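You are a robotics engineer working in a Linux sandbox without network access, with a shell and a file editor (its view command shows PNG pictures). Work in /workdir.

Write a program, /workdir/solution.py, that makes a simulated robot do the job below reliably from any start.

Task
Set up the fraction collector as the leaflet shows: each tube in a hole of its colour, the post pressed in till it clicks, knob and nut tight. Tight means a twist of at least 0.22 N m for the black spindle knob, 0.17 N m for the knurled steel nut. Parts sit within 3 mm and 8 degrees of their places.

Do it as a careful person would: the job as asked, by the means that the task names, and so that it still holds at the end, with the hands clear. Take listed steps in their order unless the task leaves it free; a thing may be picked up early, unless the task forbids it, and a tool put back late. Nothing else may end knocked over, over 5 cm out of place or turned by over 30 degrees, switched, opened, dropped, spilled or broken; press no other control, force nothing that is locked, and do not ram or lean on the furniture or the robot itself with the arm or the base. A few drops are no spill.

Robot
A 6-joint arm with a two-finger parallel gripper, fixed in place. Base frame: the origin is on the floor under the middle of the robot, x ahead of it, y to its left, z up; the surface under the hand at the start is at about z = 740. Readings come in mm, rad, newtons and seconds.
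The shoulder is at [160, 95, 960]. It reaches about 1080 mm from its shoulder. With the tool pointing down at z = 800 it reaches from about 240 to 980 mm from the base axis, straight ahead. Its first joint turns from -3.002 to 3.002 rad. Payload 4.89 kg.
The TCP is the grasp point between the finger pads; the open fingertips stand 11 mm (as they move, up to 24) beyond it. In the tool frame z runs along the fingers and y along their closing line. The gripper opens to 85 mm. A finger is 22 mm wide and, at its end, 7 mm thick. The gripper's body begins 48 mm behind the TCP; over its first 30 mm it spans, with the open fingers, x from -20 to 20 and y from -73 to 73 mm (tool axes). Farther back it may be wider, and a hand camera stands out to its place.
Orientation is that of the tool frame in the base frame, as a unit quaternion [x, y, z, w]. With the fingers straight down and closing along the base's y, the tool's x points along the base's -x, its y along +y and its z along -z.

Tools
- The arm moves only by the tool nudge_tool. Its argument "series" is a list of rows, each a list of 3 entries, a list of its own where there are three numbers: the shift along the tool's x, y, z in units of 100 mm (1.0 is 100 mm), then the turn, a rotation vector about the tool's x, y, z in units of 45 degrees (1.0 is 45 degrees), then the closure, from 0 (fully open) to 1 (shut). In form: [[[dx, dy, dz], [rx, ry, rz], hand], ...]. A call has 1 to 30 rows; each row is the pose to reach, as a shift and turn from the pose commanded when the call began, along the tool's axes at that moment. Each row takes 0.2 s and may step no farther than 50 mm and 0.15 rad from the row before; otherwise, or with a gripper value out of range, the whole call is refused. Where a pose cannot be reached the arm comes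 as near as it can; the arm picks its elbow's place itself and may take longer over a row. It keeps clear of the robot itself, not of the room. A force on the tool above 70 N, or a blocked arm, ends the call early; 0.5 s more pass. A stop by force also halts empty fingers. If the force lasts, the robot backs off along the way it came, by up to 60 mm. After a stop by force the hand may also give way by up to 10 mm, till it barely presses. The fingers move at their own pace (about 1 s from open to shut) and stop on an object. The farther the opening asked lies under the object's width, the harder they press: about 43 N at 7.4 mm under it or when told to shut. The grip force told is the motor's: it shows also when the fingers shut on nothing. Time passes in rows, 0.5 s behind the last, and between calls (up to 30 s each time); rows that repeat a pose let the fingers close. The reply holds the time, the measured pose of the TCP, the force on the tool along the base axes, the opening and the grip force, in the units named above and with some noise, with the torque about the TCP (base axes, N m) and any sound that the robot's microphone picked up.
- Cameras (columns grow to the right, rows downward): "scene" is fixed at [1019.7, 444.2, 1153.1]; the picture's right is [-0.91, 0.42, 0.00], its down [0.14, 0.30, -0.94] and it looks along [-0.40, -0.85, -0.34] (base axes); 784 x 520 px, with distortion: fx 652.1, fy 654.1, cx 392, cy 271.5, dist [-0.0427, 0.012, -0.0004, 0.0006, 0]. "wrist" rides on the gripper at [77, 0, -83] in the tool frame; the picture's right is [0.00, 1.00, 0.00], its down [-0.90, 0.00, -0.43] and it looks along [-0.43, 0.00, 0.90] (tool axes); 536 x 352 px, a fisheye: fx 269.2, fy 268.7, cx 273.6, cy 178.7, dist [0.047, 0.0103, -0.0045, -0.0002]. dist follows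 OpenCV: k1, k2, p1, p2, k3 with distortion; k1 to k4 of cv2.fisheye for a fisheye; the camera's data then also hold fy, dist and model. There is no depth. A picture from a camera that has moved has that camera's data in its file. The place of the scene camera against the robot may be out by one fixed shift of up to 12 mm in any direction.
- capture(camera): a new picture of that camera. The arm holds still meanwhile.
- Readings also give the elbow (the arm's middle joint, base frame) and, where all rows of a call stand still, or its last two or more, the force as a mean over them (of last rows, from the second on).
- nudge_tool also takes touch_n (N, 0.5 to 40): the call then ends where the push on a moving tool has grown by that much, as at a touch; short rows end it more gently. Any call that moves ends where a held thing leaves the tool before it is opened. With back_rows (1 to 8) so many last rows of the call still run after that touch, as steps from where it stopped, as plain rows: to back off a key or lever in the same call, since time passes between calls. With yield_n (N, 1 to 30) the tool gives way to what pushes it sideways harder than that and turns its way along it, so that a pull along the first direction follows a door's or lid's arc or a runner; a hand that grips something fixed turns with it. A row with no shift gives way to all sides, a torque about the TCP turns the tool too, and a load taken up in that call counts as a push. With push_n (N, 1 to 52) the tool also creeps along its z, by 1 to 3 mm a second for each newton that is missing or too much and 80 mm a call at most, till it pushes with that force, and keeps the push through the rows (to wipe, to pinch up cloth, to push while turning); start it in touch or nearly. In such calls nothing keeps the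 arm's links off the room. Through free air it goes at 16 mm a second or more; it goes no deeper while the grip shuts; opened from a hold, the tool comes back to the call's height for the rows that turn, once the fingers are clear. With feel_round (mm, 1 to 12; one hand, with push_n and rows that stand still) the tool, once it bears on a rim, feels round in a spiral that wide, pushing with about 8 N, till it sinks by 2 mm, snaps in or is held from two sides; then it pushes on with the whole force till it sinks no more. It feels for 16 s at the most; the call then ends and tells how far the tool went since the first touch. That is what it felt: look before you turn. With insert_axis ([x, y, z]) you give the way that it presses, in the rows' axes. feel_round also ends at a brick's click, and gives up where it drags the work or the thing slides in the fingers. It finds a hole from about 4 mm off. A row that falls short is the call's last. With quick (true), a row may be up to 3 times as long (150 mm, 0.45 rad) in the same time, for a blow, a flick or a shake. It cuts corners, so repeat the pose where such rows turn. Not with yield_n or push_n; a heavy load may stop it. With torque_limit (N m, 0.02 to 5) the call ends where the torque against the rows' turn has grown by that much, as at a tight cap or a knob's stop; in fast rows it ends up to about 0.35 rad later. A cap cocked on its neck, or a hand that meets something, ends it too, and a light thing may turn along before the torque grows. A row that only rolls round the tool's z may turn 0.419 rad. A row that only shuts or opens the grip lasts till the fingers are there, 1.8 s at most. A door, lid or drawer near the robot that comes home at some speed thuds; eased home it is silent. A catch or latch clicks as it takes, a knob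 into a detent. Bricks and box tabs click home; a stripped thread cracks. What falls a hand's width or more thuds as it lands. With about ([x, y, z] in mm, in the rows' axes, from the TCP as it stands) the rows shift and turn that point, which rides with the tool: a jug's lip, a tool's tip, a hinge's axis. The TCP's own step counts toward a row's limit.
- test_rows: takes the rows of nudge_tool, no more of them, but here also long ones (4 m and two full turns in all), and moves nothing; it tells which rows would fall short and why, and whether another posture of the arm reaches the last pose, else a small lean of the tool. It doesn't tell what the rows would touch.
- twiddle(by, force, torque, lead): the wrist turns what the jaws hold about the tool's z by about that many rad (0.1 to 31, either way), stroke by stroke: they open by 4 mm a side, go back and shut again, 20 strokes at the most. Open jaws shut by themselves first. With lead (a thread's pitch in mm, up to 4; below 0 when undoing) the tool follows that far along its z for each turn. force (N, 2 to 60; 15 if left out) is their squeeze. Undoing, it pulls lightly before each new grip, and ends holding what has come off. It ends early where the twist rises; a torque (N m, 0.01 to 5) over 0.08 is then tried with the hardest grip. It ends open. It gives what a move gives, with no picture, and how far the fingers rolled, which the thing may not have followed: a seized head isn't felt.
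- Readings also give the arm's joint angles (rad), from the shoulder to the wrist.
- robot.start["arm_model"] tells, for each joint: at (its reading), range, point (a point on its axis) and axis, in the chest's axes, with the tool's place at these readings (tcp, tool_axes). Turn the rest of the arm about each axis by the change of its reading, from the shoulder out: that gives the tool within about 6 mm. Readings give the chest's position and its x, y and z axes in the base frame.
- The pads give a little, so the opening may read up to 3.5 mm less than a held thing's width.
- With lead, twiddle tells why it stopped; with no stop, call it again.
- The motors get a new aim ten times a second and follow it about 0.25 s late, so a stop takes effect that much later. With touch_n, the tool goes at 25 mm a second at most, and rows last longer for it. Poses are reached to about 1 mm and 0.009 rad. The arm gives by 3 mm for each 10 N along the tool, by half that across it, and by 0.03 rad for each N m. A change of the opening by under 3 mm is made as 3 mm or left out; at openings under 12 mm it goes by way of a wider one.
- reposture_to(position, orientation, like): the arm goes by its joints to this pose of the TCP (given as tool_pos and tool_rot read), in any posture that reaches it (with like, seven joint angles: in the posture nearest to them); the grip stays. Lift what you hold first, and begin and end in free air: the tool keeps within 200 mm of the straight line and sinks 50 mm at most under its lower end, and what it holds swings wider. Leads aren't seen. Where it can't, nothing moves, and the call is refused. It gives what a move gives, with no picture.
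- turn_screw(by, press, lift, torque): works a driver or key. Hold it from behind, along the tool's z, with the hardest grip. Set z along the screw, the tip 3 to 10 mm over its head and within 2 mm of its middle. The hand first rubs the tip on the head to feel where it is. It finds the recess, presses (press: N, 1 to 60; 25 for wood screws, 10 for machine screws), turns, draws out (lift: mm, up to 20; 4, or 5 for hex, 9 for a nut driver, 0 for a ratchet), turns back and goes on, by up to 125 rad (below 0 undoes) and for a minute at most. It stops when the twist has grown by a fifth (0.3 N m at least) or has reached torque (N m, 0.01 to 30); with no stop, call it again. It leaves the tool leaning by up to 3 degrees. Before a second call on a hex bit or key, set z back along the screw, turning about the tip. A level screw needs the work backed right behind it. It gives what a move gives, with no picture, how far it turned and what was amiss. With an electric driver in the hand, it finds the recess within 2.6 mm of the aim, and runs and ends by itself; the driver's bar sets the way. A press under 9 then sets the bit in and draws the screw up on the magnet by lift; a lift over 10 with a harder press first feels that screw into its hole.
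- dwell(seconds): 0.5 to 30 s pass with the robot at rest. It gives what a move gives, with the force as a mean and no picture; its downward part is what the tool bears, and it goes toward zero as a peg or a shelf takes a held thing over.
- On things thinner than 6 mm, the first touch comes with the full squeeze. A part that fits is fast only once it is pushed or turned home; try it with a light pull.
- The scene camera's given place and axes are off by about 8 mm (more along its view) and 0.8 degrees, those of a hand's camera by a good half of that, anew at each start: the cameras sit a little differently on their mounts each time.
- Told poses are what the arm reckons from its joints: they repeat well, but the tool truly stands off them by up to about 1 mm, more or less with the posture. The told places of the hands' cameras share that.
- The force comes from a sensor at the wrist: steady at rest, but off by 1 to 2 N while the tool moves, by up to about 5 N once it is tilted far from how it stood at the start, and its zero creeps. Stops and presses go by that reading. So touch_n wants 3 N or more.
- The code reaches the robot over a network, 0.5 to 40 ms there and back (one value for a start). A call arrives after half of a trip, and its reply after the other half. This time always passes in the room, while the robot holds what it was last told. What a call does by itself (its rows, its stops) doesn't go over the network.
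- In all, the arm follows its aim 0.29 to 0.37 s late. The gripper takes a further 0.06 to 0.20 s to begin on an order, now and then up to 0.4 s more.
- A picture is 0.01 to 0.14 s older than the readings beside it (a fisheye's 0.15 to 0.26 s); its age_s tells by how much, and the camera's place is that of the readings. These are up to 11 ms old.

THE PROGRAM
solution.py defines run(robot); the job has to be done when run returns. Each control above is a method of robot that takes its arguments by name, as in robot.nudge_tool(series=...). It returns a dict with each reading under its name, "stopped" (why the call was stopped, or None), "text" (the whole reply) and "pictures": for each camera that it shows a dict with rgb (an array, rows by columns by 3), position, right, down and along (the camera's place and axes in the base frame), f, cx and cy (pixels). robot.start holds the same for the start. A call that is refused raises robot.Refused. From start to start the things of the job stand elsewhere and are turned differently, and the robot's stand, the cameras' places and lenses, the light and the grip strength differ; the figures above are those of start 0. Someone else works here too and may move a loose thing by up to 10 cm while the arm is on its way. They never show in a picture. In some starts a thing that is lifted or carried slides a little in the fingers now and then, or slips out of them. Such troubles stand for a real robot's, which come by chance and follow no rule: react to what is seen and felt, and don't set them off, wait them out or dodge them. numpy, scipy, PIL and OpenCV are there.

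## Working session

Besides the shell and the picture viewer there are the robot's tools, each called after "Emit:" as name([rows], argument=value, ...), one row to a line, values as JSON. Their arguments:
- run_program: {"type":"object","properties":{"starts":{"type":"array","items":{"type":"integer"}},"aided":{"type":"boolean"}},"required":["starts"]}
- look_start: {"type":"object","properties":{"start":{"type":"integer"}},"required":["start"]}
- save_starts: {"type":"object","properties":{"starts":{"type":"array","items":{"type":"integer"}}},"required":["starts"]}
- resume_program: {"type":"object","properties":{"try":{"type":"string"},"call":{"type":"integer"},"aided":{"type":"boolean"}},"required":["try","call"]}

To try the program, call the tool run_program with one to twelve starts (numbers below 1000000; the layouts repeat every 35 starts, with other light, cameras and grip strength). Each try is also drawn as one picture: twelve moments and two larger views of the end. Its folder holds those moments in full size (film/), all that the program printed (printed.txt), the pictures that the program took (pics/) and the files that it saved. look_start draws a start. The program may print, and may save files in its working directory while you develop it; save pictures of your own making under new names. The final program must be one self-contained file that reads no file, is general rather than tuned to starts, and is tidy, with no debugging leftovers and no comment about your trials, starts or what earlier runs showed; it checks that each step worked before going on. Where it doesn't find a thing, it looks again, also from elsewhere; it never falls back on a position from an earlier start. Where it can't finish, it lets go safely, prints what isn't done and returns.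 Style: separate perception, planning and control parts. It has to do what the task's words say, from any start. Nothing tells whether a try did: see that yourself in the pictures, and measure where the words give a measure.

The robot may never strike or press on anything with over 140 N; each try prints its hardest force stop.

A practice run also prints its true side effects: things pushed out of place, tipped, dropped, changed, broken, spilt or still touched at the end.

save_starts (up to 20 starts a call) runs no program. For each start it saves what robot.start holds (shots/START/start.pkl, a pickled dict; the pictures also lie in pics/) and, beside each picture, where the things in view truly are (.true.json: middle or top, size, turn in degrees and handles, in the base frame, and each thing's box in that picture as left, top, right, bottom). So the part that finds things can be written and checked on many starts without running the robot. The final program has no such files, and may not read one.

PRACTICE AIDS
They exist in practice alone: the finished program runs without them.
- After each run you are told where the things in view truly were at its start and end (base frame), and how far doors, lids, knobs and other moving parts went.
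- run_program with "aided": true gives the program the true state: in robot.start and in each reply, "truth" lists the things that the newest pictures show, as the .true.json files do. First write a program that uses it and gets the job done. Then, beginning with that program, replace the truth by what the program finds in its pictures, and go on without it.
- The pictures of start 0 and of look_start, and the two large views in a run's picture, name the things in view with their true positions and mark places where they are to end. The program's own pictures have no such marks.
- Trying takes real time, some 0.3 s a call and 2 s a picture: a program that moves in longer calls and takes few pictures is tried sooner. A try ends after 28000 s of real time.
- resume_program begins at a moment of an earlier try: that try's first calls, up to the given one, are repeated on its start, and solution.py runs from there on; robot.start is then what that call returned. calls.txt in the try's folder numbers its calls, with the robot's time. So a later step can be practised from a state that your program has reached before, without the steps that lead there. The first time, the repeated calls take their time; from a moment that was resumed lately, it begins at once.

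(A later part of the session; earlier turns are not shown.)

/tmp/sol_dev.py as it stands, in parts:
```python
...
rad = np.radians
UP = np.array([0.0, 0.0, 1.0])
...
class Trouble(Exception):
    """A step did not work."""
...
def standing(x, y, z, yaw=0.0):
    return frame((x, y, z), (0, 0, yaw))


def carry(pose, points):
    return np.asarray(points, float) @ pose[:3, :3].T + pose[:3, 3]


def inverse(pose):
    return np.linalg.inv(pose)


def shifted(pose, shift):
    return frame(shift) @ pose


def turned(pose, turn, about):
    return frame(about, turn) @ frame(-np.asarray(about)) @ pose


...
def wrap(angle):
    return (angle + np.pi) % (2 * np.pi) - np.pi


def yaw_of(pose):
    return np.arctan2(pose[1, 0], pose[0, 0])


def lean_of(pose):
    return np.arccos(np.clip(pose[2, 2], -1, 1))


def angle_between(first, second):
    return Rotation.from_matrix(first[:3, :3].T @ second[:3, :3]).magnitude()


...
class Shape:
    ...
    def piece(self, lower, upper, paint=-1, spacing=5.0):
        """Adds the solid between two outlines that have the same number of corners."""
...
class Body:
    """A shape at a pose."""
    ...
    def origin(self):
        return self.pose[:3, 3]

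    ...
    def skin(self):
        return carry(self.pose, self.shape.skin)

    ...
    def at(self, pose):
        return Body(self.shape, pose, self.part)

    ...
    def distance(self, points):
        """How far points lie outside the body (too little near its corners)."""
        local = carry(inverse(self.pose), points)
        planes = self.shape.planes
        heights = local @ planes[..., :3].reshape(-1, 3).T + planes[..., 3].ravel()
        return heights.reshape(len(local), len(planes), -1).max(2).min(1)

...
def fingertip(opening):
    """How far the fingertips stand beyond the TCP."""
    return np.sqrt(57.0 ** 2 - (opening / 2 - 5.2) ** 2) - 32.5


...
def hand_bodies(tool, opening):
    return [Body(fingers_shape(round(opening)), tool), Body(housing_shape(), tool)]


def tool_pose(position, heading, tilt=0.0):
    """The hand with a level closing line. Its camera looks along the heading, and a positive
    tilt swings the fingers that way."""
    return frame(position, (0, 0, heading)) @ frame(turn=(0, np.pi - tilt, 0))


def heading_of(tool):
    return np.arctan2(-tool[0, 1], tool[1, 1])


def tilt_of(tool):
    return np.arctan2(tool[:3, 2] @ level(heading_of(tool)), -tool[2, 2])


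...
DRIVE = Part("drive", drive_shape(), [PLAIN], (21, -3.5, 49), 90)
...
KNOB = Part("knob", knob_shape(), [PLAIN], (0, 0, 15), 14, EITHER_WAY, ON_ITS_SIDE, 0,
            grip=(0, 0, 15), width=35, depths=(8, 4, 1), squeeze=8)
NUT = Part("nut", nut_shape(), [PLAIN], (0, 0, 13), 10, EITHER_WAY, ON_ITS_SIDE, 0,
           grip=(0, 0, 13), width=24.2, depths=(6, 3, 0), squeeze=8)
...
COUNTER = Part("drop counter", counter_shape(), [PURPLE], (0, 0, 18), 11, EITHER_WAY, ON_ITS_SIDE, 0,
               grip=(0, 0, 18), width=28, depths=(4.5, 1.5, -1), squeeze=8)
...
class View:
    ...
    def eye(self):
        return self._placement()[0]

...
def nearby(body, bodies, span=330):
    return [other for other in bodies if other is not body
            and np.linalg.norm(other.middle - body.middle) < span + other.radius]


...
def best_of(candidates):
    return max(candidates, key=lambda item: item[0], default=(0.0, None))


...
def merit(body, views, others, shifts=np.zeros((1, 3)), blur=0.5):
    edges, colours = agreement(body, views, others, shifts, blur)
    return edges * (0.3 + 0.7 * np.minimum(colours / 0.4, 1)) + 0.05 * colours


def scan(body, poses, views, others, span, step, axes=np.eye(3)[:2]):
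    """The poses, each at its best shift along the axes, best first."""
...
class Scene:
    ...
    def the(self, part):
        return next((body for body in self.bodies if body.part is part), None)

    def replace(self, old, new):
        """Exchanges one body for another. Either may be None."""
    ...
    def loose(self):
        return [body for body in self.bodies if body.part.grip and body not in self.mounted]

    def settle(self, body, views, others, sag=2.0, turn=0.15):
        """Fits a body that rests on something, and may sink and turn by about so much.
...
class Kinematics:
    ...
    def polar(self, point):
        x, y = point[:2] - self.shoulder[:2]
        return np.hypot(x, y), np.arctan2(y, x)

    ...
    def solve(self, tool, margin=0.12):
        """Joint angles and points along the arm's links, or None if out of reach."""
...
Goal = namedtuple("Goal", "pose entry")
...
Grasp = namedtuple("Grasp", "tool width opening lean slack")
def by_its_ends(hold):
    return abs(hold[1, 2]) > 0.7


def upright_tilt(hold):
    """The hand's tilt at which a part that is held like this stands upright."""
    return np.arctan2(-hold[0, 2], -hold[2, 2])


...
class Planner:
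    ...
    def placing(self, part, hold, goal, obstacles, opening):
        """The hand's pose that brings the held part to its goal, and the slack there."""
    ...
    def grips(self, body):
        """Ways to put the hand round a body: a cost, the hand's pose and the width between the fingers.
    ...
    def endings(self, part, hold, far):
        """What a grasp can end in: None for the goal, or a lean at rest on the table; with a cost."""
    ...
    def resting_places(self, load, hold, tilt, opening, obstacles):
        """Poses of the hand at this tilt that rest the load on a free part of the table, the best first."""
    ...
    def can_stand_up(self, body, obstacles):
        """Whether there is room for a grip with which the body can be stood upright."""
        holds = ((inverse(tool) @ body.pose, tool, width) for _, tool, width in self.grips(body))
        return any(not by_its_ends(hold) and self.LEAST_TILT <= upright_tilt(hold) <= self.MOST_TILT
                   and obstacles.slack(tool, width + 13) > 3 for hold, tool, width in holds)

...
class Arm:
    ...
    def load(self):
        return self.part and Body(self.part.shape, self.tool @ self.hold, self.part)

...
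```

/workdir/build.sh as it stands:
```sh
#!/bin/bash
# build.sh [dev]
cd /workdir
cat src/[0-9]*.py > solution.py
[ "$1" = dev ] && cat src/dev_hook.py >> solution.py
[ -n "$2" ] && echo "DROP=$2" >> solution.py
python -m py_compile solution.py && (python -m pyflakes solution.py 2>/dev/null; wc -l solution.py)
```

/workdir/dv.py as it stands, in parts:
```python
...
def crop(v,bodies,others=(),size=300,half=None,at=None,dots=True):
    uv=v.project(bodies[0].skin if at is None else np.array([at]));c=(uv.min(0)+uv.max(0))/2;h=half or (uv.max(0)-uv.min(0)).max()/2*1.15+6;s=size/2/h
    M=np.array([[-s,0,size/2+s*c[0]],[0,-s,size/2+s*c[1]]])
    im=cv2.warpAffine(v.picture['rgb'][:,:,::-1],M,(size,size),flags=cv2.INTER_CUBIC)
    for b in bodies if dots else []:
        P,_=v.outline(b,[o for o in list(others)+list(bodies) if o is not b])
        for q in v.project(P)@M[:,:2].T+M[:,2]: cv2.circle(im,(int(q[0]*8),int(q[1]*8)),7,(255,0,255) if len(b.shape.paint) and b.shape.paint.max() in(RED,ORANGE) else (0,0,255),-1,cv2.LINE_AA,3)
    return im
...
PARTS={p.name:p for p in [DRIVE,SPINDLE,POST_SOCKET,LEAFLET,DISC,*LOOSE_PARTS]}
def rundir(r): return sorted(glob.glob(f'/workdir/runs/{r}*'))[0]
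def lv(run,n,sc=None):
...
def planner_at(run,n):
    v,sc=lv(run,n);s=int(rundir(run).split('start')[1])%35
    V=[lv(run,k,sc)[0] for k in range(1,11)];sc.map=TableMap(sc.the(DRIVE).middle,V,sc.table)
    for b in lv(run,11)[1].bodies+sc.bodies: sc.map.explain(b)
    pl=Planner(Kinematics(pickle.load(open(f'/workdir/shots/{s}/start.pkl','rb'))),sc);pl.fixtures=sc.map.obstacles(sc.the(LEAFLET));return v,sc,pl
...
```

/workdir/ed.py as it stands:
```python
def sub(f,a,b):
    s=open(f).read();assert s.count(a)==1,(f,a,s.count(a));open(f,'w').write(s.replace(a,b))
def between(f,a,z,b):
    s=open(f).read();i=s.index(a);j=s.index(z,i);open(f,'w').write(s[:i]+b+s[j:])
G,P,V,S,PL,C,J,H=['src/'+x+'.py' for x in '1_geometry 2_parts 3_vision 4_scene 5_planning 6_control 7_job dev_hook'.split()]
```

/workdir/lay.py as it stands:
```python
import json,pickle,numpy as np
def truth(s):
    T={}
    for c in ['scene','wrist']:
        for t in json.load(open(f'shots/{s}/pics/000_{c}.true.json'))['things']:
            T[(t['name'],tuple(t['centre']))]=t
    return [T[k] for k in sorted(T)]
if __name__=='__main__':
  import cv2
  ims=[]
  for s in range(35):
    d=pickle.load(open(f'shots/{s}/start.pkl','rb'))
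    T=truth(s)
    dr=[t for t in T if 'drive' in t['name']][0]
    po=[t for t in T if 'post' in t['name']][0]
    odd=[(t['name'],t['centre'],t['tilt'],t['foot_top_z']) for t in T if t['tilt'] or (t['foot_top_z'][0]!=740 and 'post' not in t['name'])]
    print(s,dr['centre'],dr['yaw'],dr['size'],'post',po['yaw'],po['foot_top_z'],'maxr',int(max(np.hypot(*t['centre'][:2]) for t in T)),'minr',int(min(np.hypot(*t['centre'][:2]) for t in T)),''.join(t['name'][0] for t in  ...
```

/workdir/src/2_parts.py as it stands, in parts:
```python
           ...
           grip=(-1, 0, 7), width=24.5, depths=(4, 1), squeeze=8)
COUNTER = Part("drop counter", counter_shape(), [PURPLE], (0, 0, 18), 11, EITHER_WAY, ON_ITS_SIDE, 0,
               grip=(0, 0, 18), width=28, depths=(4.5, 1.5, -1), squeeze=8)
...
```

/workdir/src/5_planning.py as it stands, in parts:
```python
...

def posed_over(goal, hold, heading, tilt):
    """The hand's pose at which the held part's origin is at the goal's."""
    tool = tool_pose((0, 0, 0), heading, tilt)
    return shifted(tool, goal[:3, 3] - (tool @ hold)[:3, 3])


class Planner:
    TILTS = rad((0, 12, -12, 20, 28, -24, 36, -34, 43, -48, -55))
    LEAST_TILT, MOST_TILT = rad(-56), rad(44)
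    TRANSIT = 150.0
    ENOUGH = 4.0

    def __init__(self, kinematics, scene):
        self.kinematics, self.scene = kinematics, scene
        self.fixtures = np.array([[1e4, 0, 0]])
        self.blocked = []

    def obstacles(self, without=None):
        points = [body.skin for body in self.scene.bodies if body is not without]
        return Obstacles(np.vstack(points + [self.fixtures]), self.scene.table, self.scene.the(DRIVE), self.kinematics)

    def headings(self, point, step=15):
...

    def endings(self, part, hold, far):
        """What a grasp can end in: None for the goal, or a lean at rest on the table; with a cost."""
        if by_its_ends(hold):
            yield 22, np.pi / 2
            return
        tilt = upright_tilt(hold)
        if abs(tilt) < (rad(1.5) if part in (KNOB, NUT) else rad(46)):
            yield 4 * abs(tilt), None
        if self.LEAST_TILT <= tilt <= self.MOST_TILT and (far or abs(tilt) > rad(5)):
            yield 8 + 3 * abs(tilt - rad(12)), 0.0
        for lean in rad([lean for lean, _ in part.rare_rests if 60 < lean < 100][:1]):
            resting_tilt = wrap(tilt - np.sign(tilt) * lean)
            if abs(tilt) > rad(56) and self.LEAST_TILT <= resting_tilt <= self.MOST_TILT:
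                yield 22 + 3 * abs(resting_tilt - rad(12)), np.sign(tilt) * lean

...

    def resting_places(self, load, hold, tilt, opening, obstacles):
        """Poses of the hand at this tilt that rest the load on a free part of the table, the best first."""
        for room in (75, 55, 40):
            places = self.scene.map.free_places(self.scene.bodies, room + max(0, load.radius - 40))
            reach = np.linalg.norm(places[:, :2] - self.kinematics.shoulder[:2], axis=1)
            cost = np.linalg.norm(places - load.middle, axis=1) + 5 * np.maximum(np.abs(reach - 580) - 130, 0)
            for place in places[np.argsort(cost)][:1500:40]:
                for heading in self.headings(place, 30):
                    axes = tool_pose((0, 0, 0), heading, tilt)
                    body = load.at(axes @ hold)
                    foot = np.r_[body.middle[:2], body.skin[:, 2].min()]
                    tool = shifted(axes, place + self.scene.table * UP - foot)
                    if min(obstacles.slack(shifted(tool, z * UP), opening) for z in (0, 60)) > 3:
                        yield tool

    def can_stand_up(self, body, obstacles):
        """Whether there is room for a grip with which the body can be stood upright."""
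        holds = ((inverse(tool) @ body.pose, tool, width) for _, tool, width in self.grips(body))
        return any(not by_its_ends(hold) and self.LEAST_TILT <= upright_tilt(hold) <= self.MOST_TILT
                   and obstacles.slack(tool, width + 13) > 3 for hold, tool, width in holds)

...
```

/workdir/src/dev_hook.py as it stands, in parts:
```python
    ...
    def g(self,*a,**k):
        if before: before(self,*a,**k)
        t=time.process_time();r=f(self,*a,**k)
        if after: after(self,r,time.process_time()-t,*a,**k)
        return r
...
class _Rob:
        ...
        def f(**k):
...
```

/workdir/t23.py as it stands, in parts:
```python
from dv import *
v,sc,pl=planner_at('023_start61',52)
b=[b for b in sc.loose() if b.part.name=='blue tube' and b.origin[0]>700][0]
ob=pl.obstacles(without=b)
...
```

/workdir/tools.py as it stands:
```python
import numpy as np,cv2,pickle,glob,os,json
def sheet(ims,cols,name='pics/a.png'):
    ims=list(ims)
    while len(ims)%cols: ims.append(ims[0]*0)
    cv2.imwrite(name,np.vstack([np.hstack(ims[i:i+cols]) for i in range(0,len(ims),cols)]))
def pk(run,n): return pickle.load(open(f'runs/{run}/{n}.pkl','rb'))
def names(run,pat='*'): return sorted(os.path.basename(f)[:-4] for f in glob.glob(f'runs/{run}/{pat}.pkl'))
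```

```bash
cd /workdir && cat > e5.py <<'EOF'
from ed import *
sub(PL,'''def posed_over(goal, hold, heading, tilt):''','''def resting_tilt(hold, lean):
    """The hand's tilt at which a part that is held like this has this lean."""
    return 0.0 if by_its_ends(hold) else wrap(upright_tilt(hold) - lean)


def headroom(body, hold, tilt, opening):
    """How far the hand at this tilt stays over the table when it rests the body there."""
    tool = tool_pose((0, 0, 0), 0, tilt)
    fingers, housing = (piece.skin[:, 2].min() for piece in hand_bodies(tool, opening))
    return min(fingers, housing - 8) - carry(tool @ hold, body.shape.skin)[:, 2].min()


def posed_over(goal, hold, heading, tilt):''')
sub(PL,'''    ENOUGH = 4.0
''','''    ENOUGH = 4.0
    # What it costs to set a part down on the way: nearer to upright, or only where there is more room.
    RIGHTING, MOVING = 8.0, 22.0
''')
between(PL,'    def endings(self, part, hold, far):','    def resting_places','''    def endings(self, body, tool, width):
        """What a grasp can end in: None for the goal, or a lean at rest on the table; with a cost."""
        part, hold = body.part, inverse(tool) @ body.pose
        if by_its_ends(hold):
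            yield self.MOVING, np.pi / 2
            return
        tilt, leans = upright_tilt(hold), []
        if abs(tilt) < (rad(1.5) if part in (KNOB, NUT) else rad(46)):
            yield 4 * abs(tilt), None
        if abs(tilt) > rad(5) or self.kinematics.polar(body.origin)[0] > 780:
            leans += [0]
        if abs(tilt) > rad(56):
            leans += [lean for lean, _ in part.rare_rests if 60 < lean < 100][:1] + [180] * int(body.is_level)
        for lean in np.sign(tilt) * rad(leans):
            resting = resting_tilt(hold, lean)
            if self.LEAST_TILT <= resting <= self.MOST_TILT and headroom(body, hold, resting, width + 12) > 1:
                righted = abs(lean) <= max(lean_of(body.pose) - rad(45), 0)
                yield (self.RIGHTING if righted else self.MOVING) + 3 * abs(resting - rad(12)), lean

    def ways(self, body):
        """Each grip that the arm reaches with each of its endings: a cost, the pose, the width and the lean."""
        for cost, tool, width in self.grips(body):
            if all(self.kinematics.solve(shifted(tool, z * UP)) for z in (0, 55)):
                for extra, lean in self.endings(body, tool, width):
                    yield cost + extra, tool, width, lean

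    def room(self, body, tool, opening, obstacles):
        """The slack of the open hand as it comes down round a body."""
        slack = min(obstacles.slack(shifted(tool, z * UP), opening) for z in (0, 25, 55))
        return min(slack, 3 * hand_bodies(tool, opening)[0].distance(body.skin).min() + 1)

    def tightness(self, slack):
        return max(0, 8 - slack) * 0.4 + max(0, self.ENOUGH - slack) * 4

    def grasp(self, body, goal, hand):
        """The best way to take the body on its way to the goal, staying with the hand's turn if that will do."""
        part, obstacles = body.part, self.obstacles(without=body)
        there = np.linalg.norm((hand[:3, 3] - body.spot)[:2]) < 60
        ways = [(cost - 1.5 * (there and angle_between(tool, hand) < rad(6)), tool, width, lean)
                for cost, tool, width, lean in self.ways(body)]
        at_goal, rated = {}, []
        for cost, tool, width, lean in sorted(ways, key=lambda item: item[0]):
            if rated and best_of(rated)[0] > -cost:
                break
            hold = inverse(tool) @ body.pose
            for extra, opening in ((0, width + 13), (1, width + 8)):
                slack = self.room(body, tool, opening, obstacles)
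                if lean is None and slack > -5:
                    key = tuple(np.round(10 * hold[:3] if part.period else 10 * hold[:3, 2:]).ravel())
                    if key not in at_goal:
                        at_goal[key] = self.placing(part, hold, goal, obstacles, width + 7)[1]
                    slack = min(slack, at_goal[key] + 2)
                rated.append((-cost - extra - self.tightness(slack), Grasp(tool, width, opening, lean, slack)))
        grasp = best_of(rated)[1]
        if grasp is None or grasp.slack < -4:
            raise Trouble(f"there is no room to take the {part.name}")
        return grasp

''')
sub(PL,'''for z in (0, 60)) > 3:
                        yield tool''','''for z in (3, 60)) > 4:
                        yield tool''')
s=open(PL).read();i=s.index('    def can_stand_up(self')
open(PL,'w').write(s[:i]+'''    def is_handy(self, body, obstacles):
        """Whether the body can be taken well where it is, without being moved first."""
        most = self.MOVING - 2
        return any(cost + self.tightness(self.room(body, tool, width + 13, obstacles)) < most
                   for cost, tool, width, _ in self.ways(body) if cost < most)

    def setting_down(self, load, hold, lean, opening):
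        """The hand's pose that rests the load at about this lean, if possible where it is easy to take again."""
        obstacles, exact = self.obstacles(), resting_tilt(hold, lean)
        for tilt in exact - np.sign(exact) * rad((0, 4, 8)):
            if headroom(load, hold, tilt, opening) > 0:
                tools = []
                for tool in islice(self.resting_places(load, hold, tilt, opening, obstacles), 60):
                    if self.is_handy(load.at(tool @ hold), obstacles):
                        return tool
                    tools.append(tool)
                if tools:
                    return tools[0]
        raise Trouble(f"there is no room to set the {load.part.name} down")


''')
EOF
python e5.py && ./build.sh dev && cat > t28.py <<'EOF'
from dv import *
def show(pl,b,goal,hand,tag):
    t=time.time()
    try: g=pl.grasp(b,goal,hand)
    except Trouble as e: print(tag,e);return
    print(tag,b.part.name,b.origin,'lean %.0f'%np.degrees(lean_of(b.pose)),'-> tilt %.0f'%np.degrees(tilt_of(g.tool)),'lean',g.lean and round(np.degrees(g.lean)),'slack %.1f w%.0f %.1fs'%(g.slack,g.width,time.time()-t),'hold z %.0f'%carry(inverse(b.pose),g.tool[:3,3]+g.tool[:3,2]*fingertip(g.width))[2])
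    if g.lean is None: return
    hold=inverse(g.tool)@b.pose;pl.scene.replace(b,None);t=time.time()
    try: tool=pl.setting_down(b,hold,g.lean,g.width+12)
    except Trouble as e: print('   ',e);return
    print('    down %.1fs'%(time.time()-t))
    nb=pl.scene.replace(None,b.at(tool@hold))
    if len(tag)<24: show(pl,nb,goal,tool,tag+'  >>')
for run,n,name in [('028_start2',337,'red tube'),('028_start4',90,'red tube'),('028_start4',113,'red tube'),('023_start61',40,'blue tube'),('024_start77',30,'yellow tube'),('024_start88',30,'drop counter'),('024_start96',30,'drop counter'),('024_start96',30,'blue tube')]:
    v,sc,pl=planner_at(run,n)
    b=max((b for b in sc.loose() if b.part.name==name),key=lambda b:lean_of(b.pose))
    d=sc.the(DRIVE);goal=Goal(standing(*carry(d.pose,(58,0,60) if 'tube' in name else (41,41,145)),yaw_of(d.pose)),39)
    show(pl,b,goal,v.tool,run)
EOF
OMP_NUM_THREADS=1 python t28.py
```

```text
2177 solution.py
028_start2 red tube [ 583.646 -327.485  751.417] lean 91 -> tilt 36 lean -0.0 slack 5.3 w22 2.2s hold z 13
    down 0.2s
028_start2  >> red tube [ 594.278 -233.539  738.828] lean 0 -> tilt 0 lean None slack 4.6 w22 0.8s hold z 48
028_start4 red tube [614.483 475.886 751.848] lean 90 -> tilt 12 lean 90 slack 5.1 w72 4.3s hold z 36
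    down 0.7s
028_start4  >> red tube [482.744 396.259 750.923] lean 90 -> tilt 36 lean -0.0 slack 5.4 w22 1.6s hold z 29
    down 0.2s
028_start4  >>  >> red tube [489.023 361.014 739.099] lean 0 -> tilt 0 lean None slack 4.9 w22 0.7s hold z 48
028_start4 red tube [515.378 384.003 752.009] lean 90 -> tilt 0 lean -90 slack 9.4 w22 0.5s hold z 60
    down 0.4s
028_start4  >> red tube [524.269 367.284 750.609] lean 90 -> tilt -48 lean None slack 4.4 w22 0.6s hold z 52
023_start61 blue tube [807.467 333.822 751.613] lean 91 -> tilt 0 lean -90 slack 7.8 w22 1.5s hold z 60
    down 0.2s
023_start61  >> blue tube [752.356 273.655 750.482] lean 90 -> tilt 36 lean -0.0 slack 5.4 w22 0.1s hold z 52
    down 0.2s
023_start61  >>  >> blue tube [719.061 260.499 738.97 ] lean 0 -> tilt 0 lean None slack 12.7 w22 0.5s hold z 48
024_start77 yellow tube [ 787.014 -426.633  746.546] lean 49 -> tilt -24 lean -90 slack 7.0 w22 0.1s hold z 59
    down 0.2s
024_start77  >> yellow tube [ 503.265 -365.317  750.472] lean 90 -> tilt -48 lean None slack 5.2 w22 0.5s hold z 52
024_start88 drop counter [517.947 570.397 763.012] lean 180 -> tilt -48 lean 90 slack 4.7 w28 0.8s hold z 15
    down 0.3s
024_start88  >> drop counter [471.256 489.029 752.912] lean 90 -> tilt -48 lean None slack 4.5 w28 0.2s hold z 17
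024_start96 drop counter [ 68.387 833.846 763.493] lean 180 -> tilt -48 lean 90 slack 4.1 w28 1.2s hold z 15
    down 0.4s
024_start96  >> drop counter [ 37.334 699.531 753.21 ] lean 90 -> tilt -48 lean None slack 6.3 w28 0.2s hold z 15
024_start96 blue tube [806.055 332.257 750.781] lean 90 -> tilt 0 lean -90 slack 8.4 w22 0.7s hold z 60
    down 0.2s
024_start96  >> blue tube [747.331 282.881 750.707] lean 90 -> tilt 36 lean -0.0 slack 5.4 w22 0.1s hold z 52
    down 0.2s
024_start96  >>  >> blue tube [714.223 269.259 739.21 ] lean 0 -> tilt 0 lean None slack 12.7 w22 0.5s hold z 48
```

```bash
cd /workdir && grep -h -E "grasp.* l[0-9]" runs/024_start77/log.txt runs/024_start88/log.txt runs/024_start96/log.txt runs/017_start7/log.txt | cut -c1-150; tail -c 300 src/5_planning.py | cat -A | tail -5
```

```text
 grasp yellow tube(787.0,-426.6,6.5 y5.4 l49) 823.6,-427.2,65.4 h179 t-24.0 o35 -1.5707963267948966 slack 7.0 0.2s
 grasp yellow tube(787.2,-427.4,6.0 y6.0 l49) 823.6,-427.5,65.0 h180 t-24.0 o35 -1.5707963267948966 slack 6.8 0.1s
 grasp yellow tube(504.5,-367.4,10.3 y-100.8 l90) 430.4,-352.0,24.5 h168 t-48.0 o35 None slack 4.5 0.6s
 grasp yellow tube(504.7,-367.1,10.9 y-80.4 l91) 430.4,-352.2,23.7 h169 t-48.0 o35 None slack 3.7 0.6s
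 grasp drop counter(517.9,570.4,23.0 y180.0 l180) 508.8,559.0,25.1 h51 t36.0 o41 -1.5707963267948966 slack 3.9 1.4s
 grasp drop counter(517.0,570.7,23.3 y180.0 l180) 507.8,559.3,25.4 h51 t36.0 o41 -1.5707963267948966 slack 4.2 1.0s
 grasp drop counter(470.7,514.6,10.2 y170.8 l90) 465.3,480.5,25.2 h-99 t-48.0 o41 None slack 5.5 0.8s
 grasp drop counter(471.9,514.3,9.5 y171.3 l90) 466.8,480.1,24.6 h-98 t-48.0 o41 None slack 4.8 0.4s
 grasp blue tube(806.1,332.3,10.8 y151.7 l90) 749.0,350.8,28.3 h-18 t0.0 o35 -1.5707963267948966 slack 8.4 0.5s
 grasp blue tube(806.1,332.7,11.6 y-90.3 l91) 749.0,351.0,28.3 h-18 t0.0 o35 -1.5707963267948966 slack 8.4 0.7s
 grasp blue tube(748.2,282.0,11.7 y-66.0 l90) 681.3,254.3,28.8 h23 t36.0 o35 0.0 slack 6.9 0.0s
 grasp blue tube(748.5,281.5,11.3 y-41.0 l91) 681.3,254.3,27.5 h22 t36.0 o35 0.0 slack 5.6 0.0s
 grasp drop counter(68.4,833.8,23.5 y-180.0 l180) 58.0,823.6,25.6 h44 t36.0 o41 -1.5707963267948966 slack 4.3 2.3s
 grasp drop counter(68.3,834.3,23.8 y-180.0 l180) 57.9,824.0,25.9 h44 t36.0 o41 -1.5707963267948966 slack 4.6 1.4s
 grasp drop counter(11.3,714.5,11.6 y-116.9 l90) 40.1,699.9,24.6 h-27 t-48.0 o41 None slack 4.7 0.3s
 grasp drop counter(13.8,719.2,13.2 y-116.7 l91) 42.5,704.3,26.0 h-27 t-48.0 o36 None slack 3.1 0.5s
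 grasp yellow tube(788.1,-424.8,8.3 y0.9 l48) 832.8,-427.7,69.5 h-4 t0.0 o35 0.0 slack 4.7 0.1s
                if tools:$
                    return tools[0]$
        raise Trouble(f"there is no room to set the {load.part.name} down")$
$
$
```

```bash
cd /workdir && python - <<'EOF'
from ed import *
sub(PL,'headroom(body, hold, resting, width + 12) > 1:','headroom(body, hold, resting, width + 12) > 0.3:')
sub(PL,'if headroom(load, hold, tilt, opening) > 0:','if headroom(load, hold, tilt, opening) > -0.7:')
EOF
OMP_NUM_THREADS=1 python t28.py | grep -A4 counter | head -12
```

```text
024_start88 drop counter [517.947 570.397 763.012] lean 180 -> tilt -48 lean 90 slack 4.7 w28 1.3s hold z 15
    down 0.4s
024_start88  >> drop counter [471.256 489.029 752.912] lean 90 -> tilt -48 lean None slack 4.5 w28 0.4s hold z 17
024_start96 drop counter [ 68.387 833.846 763.493] lean 180 -> tilt -48 lean 90 slack 4.1 w28 1.9s hold z 15
    down 0.4s
024_start96  >> drop counter [ 37.334 699.531 753.21 ] lean 90 -> tilt -48 lean None slack 6.3 w28 0.3s hold z 15
024_start96 blue tube [806.055 332.257 750.781] lean 90 -> tilt 0 lean -90 slack 8.4 w22 0.9s hold z 60
    down 0.2s
024_start96  >> blue tube [747.331 282.881 750.707] lean 90 -> tilt 36 lean -0.0 slack 5.4 w22 0.1s hold z 52
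    down 0.2s
```

```bash
cd /workdir && cat > t29.py <<'EOF'
from dv import *
v,sc,pl=planner_at('024_start88',30)
b=max((b for b in sc.loose() if b.part is COUNTER),key=lambda b:lean_of(b.pose));ob=pl.obstacles(without=b);out=[]
for c,tool,w in pl.grips(b):
    hold=inverse(tool)@b.pose;t=upright_tilt(hold);r=resting_tilt(hold,np.sign(t)*np.pi/2)
    if abs(wrap(heading_of(tool)-rad(51)))<.14 and abs(tilt_of(tool))>.5: out.append((round(np.degrees(tilt_of(tool))),round(c,1),round(np.degrees(r)),round(headroom(b,hold,r,w+12),1),round(pl.room(b,tool,w+13,ob),1)))
print(out)
for r,n in (('024_start88',0),('024_start96',0)):
    L=open(rundir(r)+'/log.txt').read().split('== STEP drop counter')[1].split('\n')
    i=[k for k,l in enumerate(L) if 'set_down' in l][0];print('\n'.join(x[:130] for x in L[i:i+12]))
EOF
OMP_NUM_THREADS=1 python t29.py
```

```text
[(36, np.float64(2.5), -54, np.float64(-1.7), np.float64(3.0)), (36, np.float64(3.3), -54, np.float64(0.0), np.float64(5.4)), (36, np.float64(4.1), -54, np.float64(4.0), np.float64(5.6)), (-34, np.float64(2.4), 56, np.float64(-27.5), np.float64(-25.2)), (-34, np.float64(3.2), 56, np.float64(-25.8), np.float64(-25.8)), (-34, np.float64(4.0), 56, np.float64(-21.5), np.float64(-28.7)), (43, np.float64(3.0), -47, np.float64(-0.7), np.float64(2.8)), (43, np.float64(3.8), -47, np.float64(1.3), np.float64(5.0)), (43, np.float64(4.6), -47, np.float64(4.4), np.float64(5.5)), (-48, np.float64(3.4), 42, np.float64(0.1), -inf), (-48, np.float64(4.2), 42, np.float64(2.4), -inf), (-48, np.float64(5.0), 42, np.float64(5.0), -inf), (-55, np.float64(3.8), 35, np.float64(1.5), -inf), (-55, np.float64(4.6), 35, np.float64(4.0), -inf), (-55, np.float64(5.4), 35, np.float64(6.3), -inf)]
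 set_down -1.5707963267948966
  .363 t1043  n17 472.1,517.8,72.7 h81 t-54.2 F[1.5 2.5 5.1] Tz-0.16 w27.2/40
 held 0.59 d [-2.6  0.2 -0. ] a0.0
 view 105 472.1,517.8,72.7 h81 t-54.2
  .365 t1044  n4 470.9,515.9,49.6 h81 t-54.0 F[1.1 2.4 4.7] Tz-0.09 w27.2/40
  .366 t1048 {'touch_n': 3.5} n14 471.1,515.9,27.0 h81 t-54.2 F[1.1 2.2 8.2] Tz-0.12 w27.2/39
  .367 t1050  n3 471.0,515.8,26.0 h81 t-54.2 F[1.3 2.3 5.8] Tz-0.15 w40.3/0
  .368 t1051  n6 470.8,515.8,86.1 h81 t-54.2 F[1.4 2.1 5.2] Tz-0.20 w40.3/0
 grasp drop counter(470.7,514.6,10.2 y170.8 l90) 465.3,480.5,25.2 h-99 t-48.0 o41 None slack 5.5 0.8s
  .369 t1059  n30 589.1,422.8,178.4 h-89 t-16.6 F[-0.4 -1.1 -0.3] Tz-0.06 w40.3/0
  .370 t1061  n6 588.0,422.2,51.6 h-90 t-15.8 F[-0.1 -1.3 -0.5] Tz-0.01 w40.3/0
 view 106 588.0,422.2,51.6 h-90 t-15.8
 set_down -1.5707963267948966
  .385 t1123  n30 23.8,749.6,279.3 h119 t-26.0 F[-0.4  0.3 -1.2] Tz0.02 w28.0/28
  .386 t1127  n18 10.8,715.6,73.4 h153 t-54.1 F[-1.6  2.4 -2. ] Tz-0.15 w28.0/28
 held 0.69 d [-3.3  0.4 -0. ] a0.0
 view 110 10.8,715.6,73.4 h153 t-54.1
  .388 t1129  n4 11.5,714.8,50.2 h153 t-54.1 F[-1.6  2.  -1.6] Tz-0.10 w28.0/28
  .389 t1132 {'touch_n': 3.5} n14 11.5,714.9,29.1 h153 t-54.1 F[-1.7  1.7 -0.5] Tz-0.06 w28.0/28 stopped in row 13: the force on t
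  .390 t1134  n3 11.5,714.9,29.2 h153 t-54.1 F[-1.6  1.7 -0.8] Tz-0.06 w39.5/0
  .391 t1136  n6 11.6,715.2,89.0 h153 t-54.1 F[-1.6  1.9 -1.8] Tz-0.14 w39.5/0
 grasp drop counter(11.3,714.5,11.6 y-116.9 l90) 40.1,699.9,24.6 h-27 t-48.0 o41 None slack 4.7 0.3s
  .392 t1143  n30 -4.1,604.7,239.4 h-0 t-25.0 F[ 1.8  0.1 -0.4] Tz-0.02 w39.5/0
  .393 t1146  n15 -6.8,570.4,56.4 h-47 t-15.8 F[1.1 1.2 0.3] Tz0.07 w39.5/0
```

```bash
cd /workdir && python - <<'EOF'
from ed import *
sub(PL,'headroom(body, hold, resting, width + 12) > 0.3:','headroom(body, hold, resting, width + 12) > -0.5:')
sub(PL,'if headroom(load, hold, tilt, opening) > -0.7:','if headroom(load, hold, tilt, opening) > -1.5:')
EOF
for d in runs/026_* runs/028_*; do echo "## $d"; grep -n -E "TESTDROP|inspected.*tube|confirm.*tube.* l[0-9]|search.*tube.* l[0-9]|set_down" $d/log.txt | grep -B1 -A1 -E "tube" | grep -v -E "disc|^--" | cut -c1-150 | sed -E 's/ d \[.*//; s/inspected [a-z]+ tube//; s/search [a-z]+ tube//'; done | head -150
```

```text
## runs/026_start2
147:!! TESTDROP
215:!! TESTDROP
## runs/026_start4
140:!! TESTDROP
228: set_down 0.0
## runs/026_start71
115:!! TESTDROP
180:!! TESTDROP
310:!! TESTDROP
328:  blue tube(426.6,342.2,12.3 y-30.1 l91) 0.33 5s
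329: (371.3,372.3,-0.7 y0.0) -> blue tube(426.6,342.2,12.3 y-30.1 l91)
335: confirm [78, 79] 0.58 blue tube(427.1,343.8,12.3 y17.4 l91)
342: confirm [80, 81] 0.59 blue tube(427.0,343.6,12.3 y33.3 l91)
349: confirm [82, 83] 0.56 blue tube(426.9,343.3,12.1 y40.7 l91)
356: confirm [84, 85] 0.56 blue tube(427.0,343.7,12.2 y45.0 l91)
## runs/026_start73
134:!! TESTDROP
200:!! TESTDROP
430:!! TESTDROP
453: (291.2,588.3,-0.3 y0.0) -> None
460:  red tube(634.2,617.3,11.5 y-48.2 l91) 0.36 1s
461: (587.2,664.3,-0.3 y0.0) -> red tube(634.2,617.3,11.5 y-48.2 l91)
467: confirm [105, 106] 0.51 red tube(634.7,618.0,12.8 y-63.1 l93)
477: confirm [107, 108] 0.51 red tube(634.9,618.1,12.8 y-66.0 l93)
487: confirm [109, 110] 0.53 red tube(634.7,618.1,13.3 y-96.8 l92)
497: confirm [111, 112] 0.51 red tube(634.8,618.0,13.3 y-91.4 l92)
## runs/028_start2
145:!! TESTDROP
217:!! TESTDROP
533:!! TESTDROP
552: (292.4,-965.7,-1.2 y0.0) -> None
589: (1044.4,-141.7,-1.2 y0.0) -> None
796:!! TESTDROP
815: (1044.4,-141.7,-1.2 y0.0) -> None
823: (792.4,-213.7,-1.2 y0.0) -> None
831: (308.4,-937.7,-1.2 y0.0) -> None
846: (485.8,-542.1,95.4 y0.0) -> None
847:  blue tube(566.5,-634.5,31.1 y61.5 l106) 0.26 12s
855:  blue tube(570.4,-637.6,9.6 y-139.2 l89) 0.37 1s
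859: (566.5,-634.5,31.1 y61.5 l106) -> blue tube(570.4,-637.6,9.6 y-139.2 l89)
866: confirm [286, 287] 0.49 blue tube(572.0,-638.1,10.9 y103.1 l91)
872: set_down 1.5707963267948966
885: confirm [289, 290] 0.43 blue tube(309.2,-524.9,12.6 y-56.4 l92)
886:  blue tube(274.1,-605.5,7.0 y106.8 l85) 0.39 0s
887: confirm [290] 0.53 blue tube(271.7,-606.3,7.0 y106.2 l84)
894: confirm [291, 292] 0.22 blue tube(274.7,-602.7,8.9 y127.3 l86)
904:  blue tube(309.3,-526.9,8.8 y-144.9 l88) 0.36 1s
911:  blue tube(309.8,-527.9,8.2 y-167.5 l87) 0.39 1s
912: (309.3,-526.9,8.8 y-144.9 l88) -> blue tube(309.8,-527.9,8.2 y-167.5 l87)
918: confirm [300, 301] 0.37 blue tube(309.7,-528.7,7.4 y-170.6 l87)
985:!! TESTDROP
1004: (486.4,-838.3,0.9 y-0.0) -> red tube(486.2,-837.7,0.3 y0.0)
1046:!! TESTDROP
1064:  red tube(583.6,-327.5,11.4 y149.3 l91) 0.38 1s
1065: (604.4,-389.7,-1.2 y0.0) -> red tube(583.6,-327.5,11.4 y149.3 l91)
1073: confirm [336, 337] 0.65 red tube(583.8,-327.2,12.8 y-177.2 l92)
1079: set_down 0.0
1111:!! TESTDROP
1129:  green tube(492.9,-644.9,14.6 y151.8 l93) 0.32 3s
1130: (548.4,-673.7,-1.2 y0.0) -> green tube(492.9,-644.9,14.6 y151.8 l93)
1136: confirm [348, 349] 0.42 green tube(489.8,-651.1,18.3 y148.8 l97)
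1137:  green tube(572.8,-621.3,17.6 y-123.3 l84) 0.35 2s
1138: confirm [349] 0.48 green tube(572.3,-621.0,18.3 y-118.4 l84)
1144: set_down 1.5707963267948966
1157: confirm [351, 352] 0.42 green tube(267.7,-502.8,16.5 y105.5 l96)
1158:  green tube(314.0,-618.1,5.3 y107.4 l83) 0.44 0s
1159: confirm [352] 0.58 green tube(313.9,-618.0,4.6 y106.7 l83)
1165: confirm [353, 354] 0.56 green tube(314.9,-619.6,8.8 y38.2 l89)
1171: set_down 0.0
## runs/028_start4
134:!! TESTDROP
368:!! TESTDROP
387: (707.7,800.5,-0.9 y0.0) -> None
394:  red tube(614.5,475.9,11.8 y-99.3 l90) 0.38 1s
395: (579.7,428.5,-0.9 y0.0) -> red tube(614.5,475.9,11.8 y-99.3 l90)
401: confirm [90, 91] 0.54 red tube(615.2,475.6,12.3 y13.3 l91)
408: set_down 1.5707963267948966
421: confirm [93, 94] 0.26 red tube(476.0,395.6,11.9 y-147.4 l91)
422:  red tube(560.6,388.1,10.3 y-131.0 l90) 0.43 0s
423: confirm [94] 0.57 red tube(560.8,387.8,10.2 y-141.4 l90)
429: confirm [95, 96] 0.17 red tube(568.6,379.4,11.1 y61.9 l91)
446:  red tube(556.5,300.9,10.0 y128.2 l89) 0.27 5s
447: (515.7,344.5,-0.9 y0.0) -> red tube(556.5,300.9,10.0 y128.2 l89)
453: confirm [104, 105] 0.41 red tube(554.3,299.4,13.2 y-75.9 l92)
454:  red tube(476.0,396.3,8.7 y-55.3 l88) 0.36 0s
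455: confirm [105] 0.67 red tube(475.4,395.9,8.1 y-55.4 l88)
461: confirm [106, 107] 0.62 red tube(476.1,396.0,11.2 y34.0 l90)
467: set_down -1.5707963267948966
480: confirm [109, 110] 0.58 red tube(515.1,383.6,12.2 y19.0 l91)
486: set_down -1.5707963267948966
499: confirm [112, 113] 0.59 red tube(515.2,383.2,11.6 y-4.1 l91)
505: set_down -1.5707963267948966
519: confirm [115, 116] 0.59 red tube(515.1,383.9,11.4 y32.4 l91)
525: confirm [117, 118] 0.64 red tube(515.2,384.4,12.3 y48.9 l92)
531: set_down 0.0
620:!! TESTDROP
638:  green tube(667.7,739.7,9.9 y110.2 l89) 0.29 2s
639: (667.7,804.5,-0.9 y0.0) -> green tube(667.7,739.7,9.9 y110.2 l89)
645: confirm [141, 142] 0.42 green tube(670.2,740.1,8.6 y135.7 l88)
646:  green tube(668.3,740.2,8.4 y89.5 l89) 0.37 0s
647: confirm [142] 0.52 green tube(670.6,741.3,6.5 y98.1 l88)
654: confirm [143, 144] 0.41 green tube(669.4,740.2,8.1 y101.0 l88)
655:  green tube(670.5,740.1,10.9 y104.6 l89) 0.41 0s
656: confirm [144] 0.55 green tube(670.3,740.1,11.7 y114.7 l89)
662: set_down -1.5707963267948966
675: confirm [146, 147] 0.45 green tube(384.9,536.5,12.5 y63.1 l92)
755:!! TESTDROP
## runs/028_start71
116:!! TESTDROP
184:!! TESTDROP
320:!! TESTDROP
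338:  blue tube(426.2,287.9,11.7 y104.4 l91) 0.29 3s
339: (423.0,220.2,-1.1 y0.0) -> blue tube(426.2,287.9,11.7 y104.4 l91)
345: confirm [79, 80] 0.45 blue tube(429.5,287.5,11.1 y95.4 l91)
503:!! TESTDROP
521:  green tube(473.1,635.7,11.3 y-72.6 l91) 0.27 5s
522: (427.0,684.2,-1.1 y0.0) -> green tube(473.1,635.7,11.3 y-72.6 l91)
528: confirm [118, 119] 0.27 green tube(472.6,634.3,12.4 y-93.1 l91)
545:  green tube(474.6,719.5,12.6 y40.4 l91) 0.32 5s
546: (427.0,684.2,-1.1 y0.0) -> green tube(474.6,719.5,12.6 y40.4 l91)
552: confirm [127, 128] 0.13 green tube(471.4,722.6,10.9 y46.4 l90)
570: (427.0,684.2,-1.1 y0.0) -> None
578: (47.0,640.2,-1.1 y0.0) -> None
586: (-29.0,600.2,-1.1 y0.0) -> None
972:!! TESTDROP
## runs/028_start73
132:!! TESTDROP
199:!! TESTDROP
305: set_down 0.0
422: (887.8,535.5,-0.4 y0.0) -> None
423: (83.8,1275.5,-0.4 y0.0) -> None
424: (763.8,835.5,-0.4 y0.0) -> None
428:  blue tube(434.5,798.8,10.6 y84.5 l89) 0.31 7s
435:  blue tube(435.6,798.8,11.6 y-52.9 l90) 0.32 6s
436: (434.5,798.8,10.6 y84.5 l89) -> blue tube(435.6,798.8,11.6 y-52.9 l90)
442: confirm [98, 99] 0.49 blue tube(436.4,799.0,12.1 y-1.6 l90)
448: set_down 1.5707963267948966
461: confirm [101, 102] 0.67 blue tube(561.2,544.7,13.0 y79.4 l91)
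468: set_down 0.0
548:!! TESTDROP
567: (263.8,619.5,-0.4 y0.0) -> None
574:  red tube(571.6,677.5,12.8 y-27.7 l91) 0.34 3s
575: (547.8,735.5,-0.4 y0.0) -> red tube(571.6,677.5,12.8 y-27.7 l91)
581: confirm [128, 129] 0.57 red tube(569.9,676.6,11.5 y20.5 l90)
587: set_down 1.5707963267948966
600: confirm [131, 132] 0.62 red tube(576.4,523.2,12.2 y93.3 l90)
607: confirm [133, 134] 0.32 red tube(576.1,523.3,11.1 y157.5 l89)
608:  red tube(457.3,487.5,28.5 y-164.8 l99) 0.44 2s
609: confirm [134] 0.68 red tube(457.3,487.4,28.3 y-164.8 l99)
```

```bash
cd /workdir && cat > t30.py <<'EOF'
from dv import *
out=[]
for run,ns,p in [('028_start2',(289,290,291,292),(300,-575,752)),('028_start2',(348,349,351,352),None),('028_start4',(93,94,104,105),(515,350,752)),('028_start71',(115,116,118,119),(440,680,752))]:
    for n in ns:
        v,sc=lv(run,n)
        q=np.array(p or ((540,-640,752) if n<350 else (305,-555,752)),float)
        im=crop(v,[Body(NUT.shape,np.eye(4),NUT)],size=300,half=min(130,85*270/np.linalg.norm(v.eye-q)),at=q,dots=False);cv2.putText(im,str(n),(3,14),0,.5,(0,255,255));out.append(im)
sheet(out,4)
EOF
OMP_NUM_THREADS=1 python t30.py; grep -n "def sheet" -A6 tools.py
```

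```text
2:def sheet(ims,cols,name='pics/a.png'):
3-    ims=list(ims)
4-    while len(ims)%cols: ims.append(ims[0]*0)
5-    cv2.imwrite(name,np.vstack([np.hstack(ims[i:i+cols]) for i in range(0,len(ims),cols)]))
6-def pk(run,n): return pickle.load(open(f'runs/{run}/{n}.pkl','rb'))
7-def names(run,pat='*'): return sorted(os.path.basename(f)[:-4] for f in glob.glob(f'runs/{run}/{pat}.pkl'))
```

View /workdir/pics/a.png

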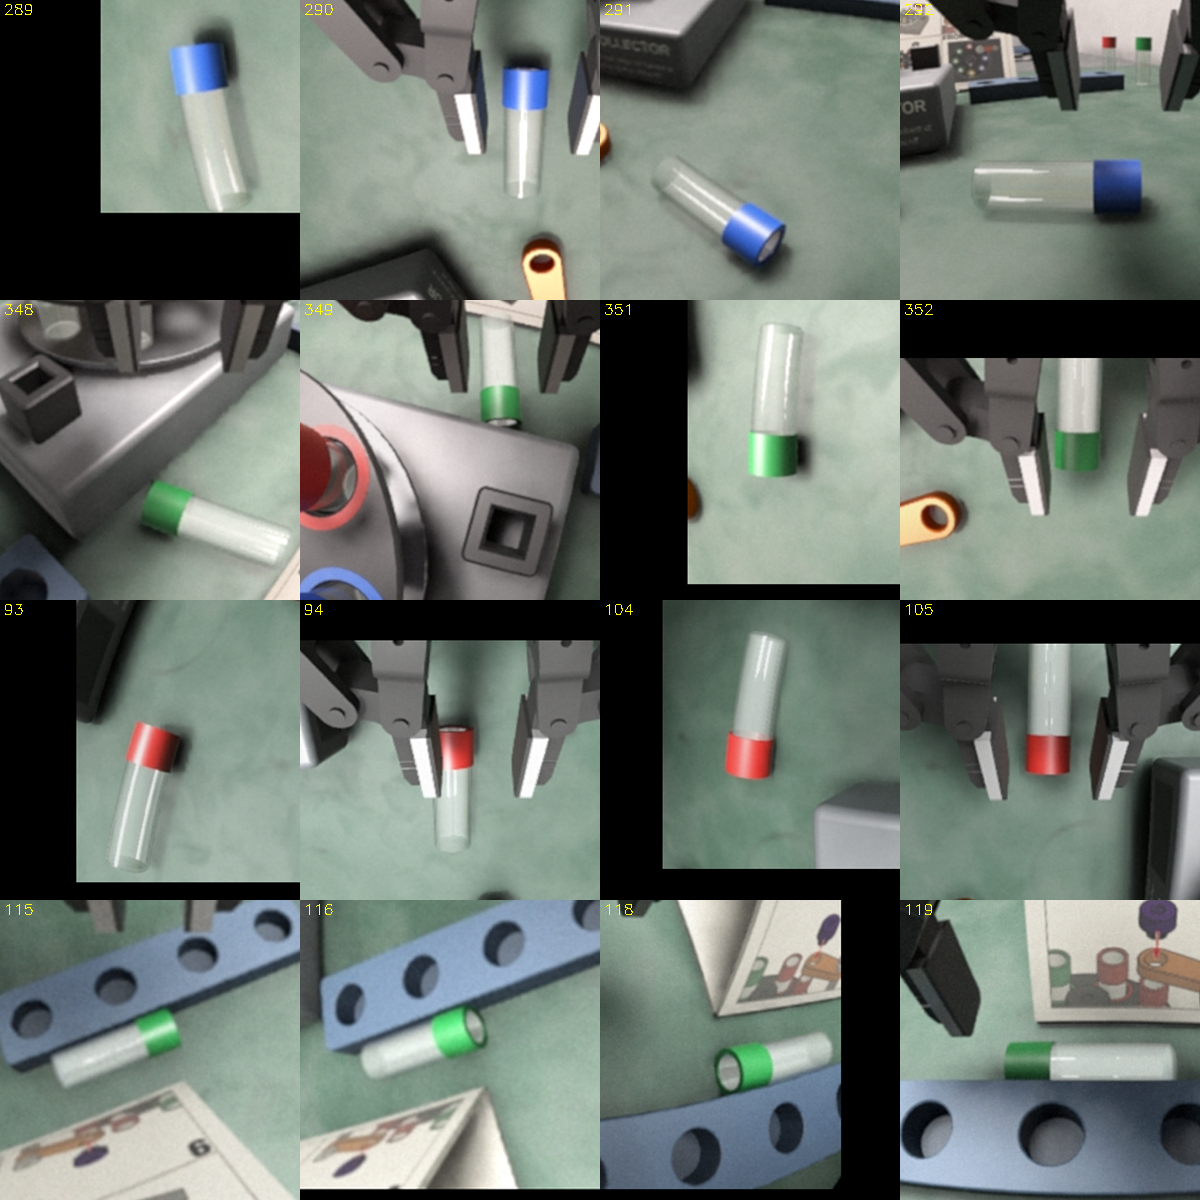

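```bash
cd /workdir && cat > t31.py <<'EOF'
from dv import *
EP=[('028_start2','blue',range(283,288),(572,-638)),('028_start2','blue',[289,290,291,292,297,298,299,300,301],(309,-525)),('028_start2','red',range(333,338),(584,-327)),
('028_start2','green',range(345,350),(490,-651)),('028_start2','green',range(351,355),(315,-620)),('028_start4','red',range(87,92),(615,475)),('028_start4','red',[93,94,95,96,101,102,103,104,105,106,107],(476,396)),
('028_start4','green',range(138,145),(670,740)),('028_start71','blue',range(76,81),(429,287)),('028_start71','green',[115,116,117,118,119,124,125,126,127,128],(473,635)),('028_start73','blue',range(95,100),(436,799)),
('028_start73','red',range(125,130),(570,677)),('026_start71','blue',range(75,82),(427,344)),('026_start73','red',range(102,109),(635,618))]
def episode(run,col,ns,xy):
    part=PARTS[col+' tube'];near=None
    for n in list(ns)[::-1]:
        c=[b for b in lv(run,n)[1].bodies if b.part is part and np.hypot(*(b.origin[:2]-xy))<25 and not b.is_level]
        if c: near=c[0];break
    v,sc,pl=planner_at(run,ns[-1])
    sc.bodies=[b for b in sc.bodies if not(b.part is part and np.linalg.norm(b.spot-near.spot)<40)]
    return sc,[lv(run,n,sc)[0] for n in ns],near
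if __name__=='__main__':
    out=[];T=[]
    for e in EP:
        sc,V,b=episode(*e);o=nearby(b,sc.bodies)
        rest=resting(b.part,np.pi/2,sc.table);b0=b.at(shifted(rest,b.spot*(1,1,0)))
        ps=scan(b0,[turned(b0.pose,y*UP,b0.spot) for y in rad(np.arange(0,360,4))],V,o,12,1.5)
        fits=[(merit(f,V,o)[0],f) for f in (sc.settle(b0.at(p),V,o) for p in ps[:8])];m,f=best_of(fits);T.append(f.pose)
        print(e[0],e[1],'%.2f'%m,f.origin,[round(merit(f,[v],o)[0],2).item() for v in V])
        out.append(crop(V[0],[f],o,size=200))
    pickle.dump(T,open('/tmp/T.pkl','wb'));sheet(out,5)
EOF
OMP_NUM_THREADS=1 python t31.py
```

```text
028_start2 blue 0.52 [ 571.337 -637.687  752.107] [0.59, 0.44, 0.38, 0.58, 0.52]
028_start2 blue 0.46 [ 310.11  -526.209  750.708] [0.33, 0.45, 0.48, 0.48, 0.6, 0.33, 0.57, 0.37, 0.44]
028_start2 red 0.61 [ 583.859 -327.355  752.082] [0.44, 0.71, 0.24, 0.62, 0.68]
028_start2 green 0.48 [ 490.478 -649.38   756.592] [0.34, 0.36, 0.39, 0.57, 0.44]
028_start2 green 0.51 [ 313.717 -619.574  750.617] [0.3, 0.45, 0.5, 0.66]
028_start4 red 0.57 [615.174 475.489 751.834] [0.55, 0.47, 0.44, 0.67, 0.55]
028_start4 red 0.51 [475.217 395.589 750.753] [0.38, 0.43, 0.45, 0.49, 0.34, 0.58, 0.47, 0.41, 0.64, 0.55, 0.64]
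028_start4 green 0.42 [670.626 740.11  750.666] [0.32, 0.42, 0.45, 0.38, 0.51, 0.27, 0.53]
028_start71 blue 0.42 [426.387 287.724 751.939] [0.31, 0.42, 0.4, 0.41, 0.46]
028_start71 green 0.39 [472.273 634.062 752.319] [0.3, 0.52, 0.13, 0.62, 0.27, 0.16, 0.32, 0.58, 0.67, 0.28]
028_start73 blue 0.46 [436.412 799.143 751.622] [0.52, 0.4, 0.3, 0.44, 0.51]
028_start73 red 0.53 [569.83  676.631 751.621] [0.32, 0.58, 0.38, 0.62, 0.55]
026_start71 blue 0.53 [427.344 344.063 752.079] [0.29, 0.4, 0.59, 0.44, 0.68, 0.47, 0.66]
026_start73 red 0.51 [634.746 618.111 752.457] [0.43, 0.3, 0.63, 0.51, 0.53, 0.5, 0.52]
```

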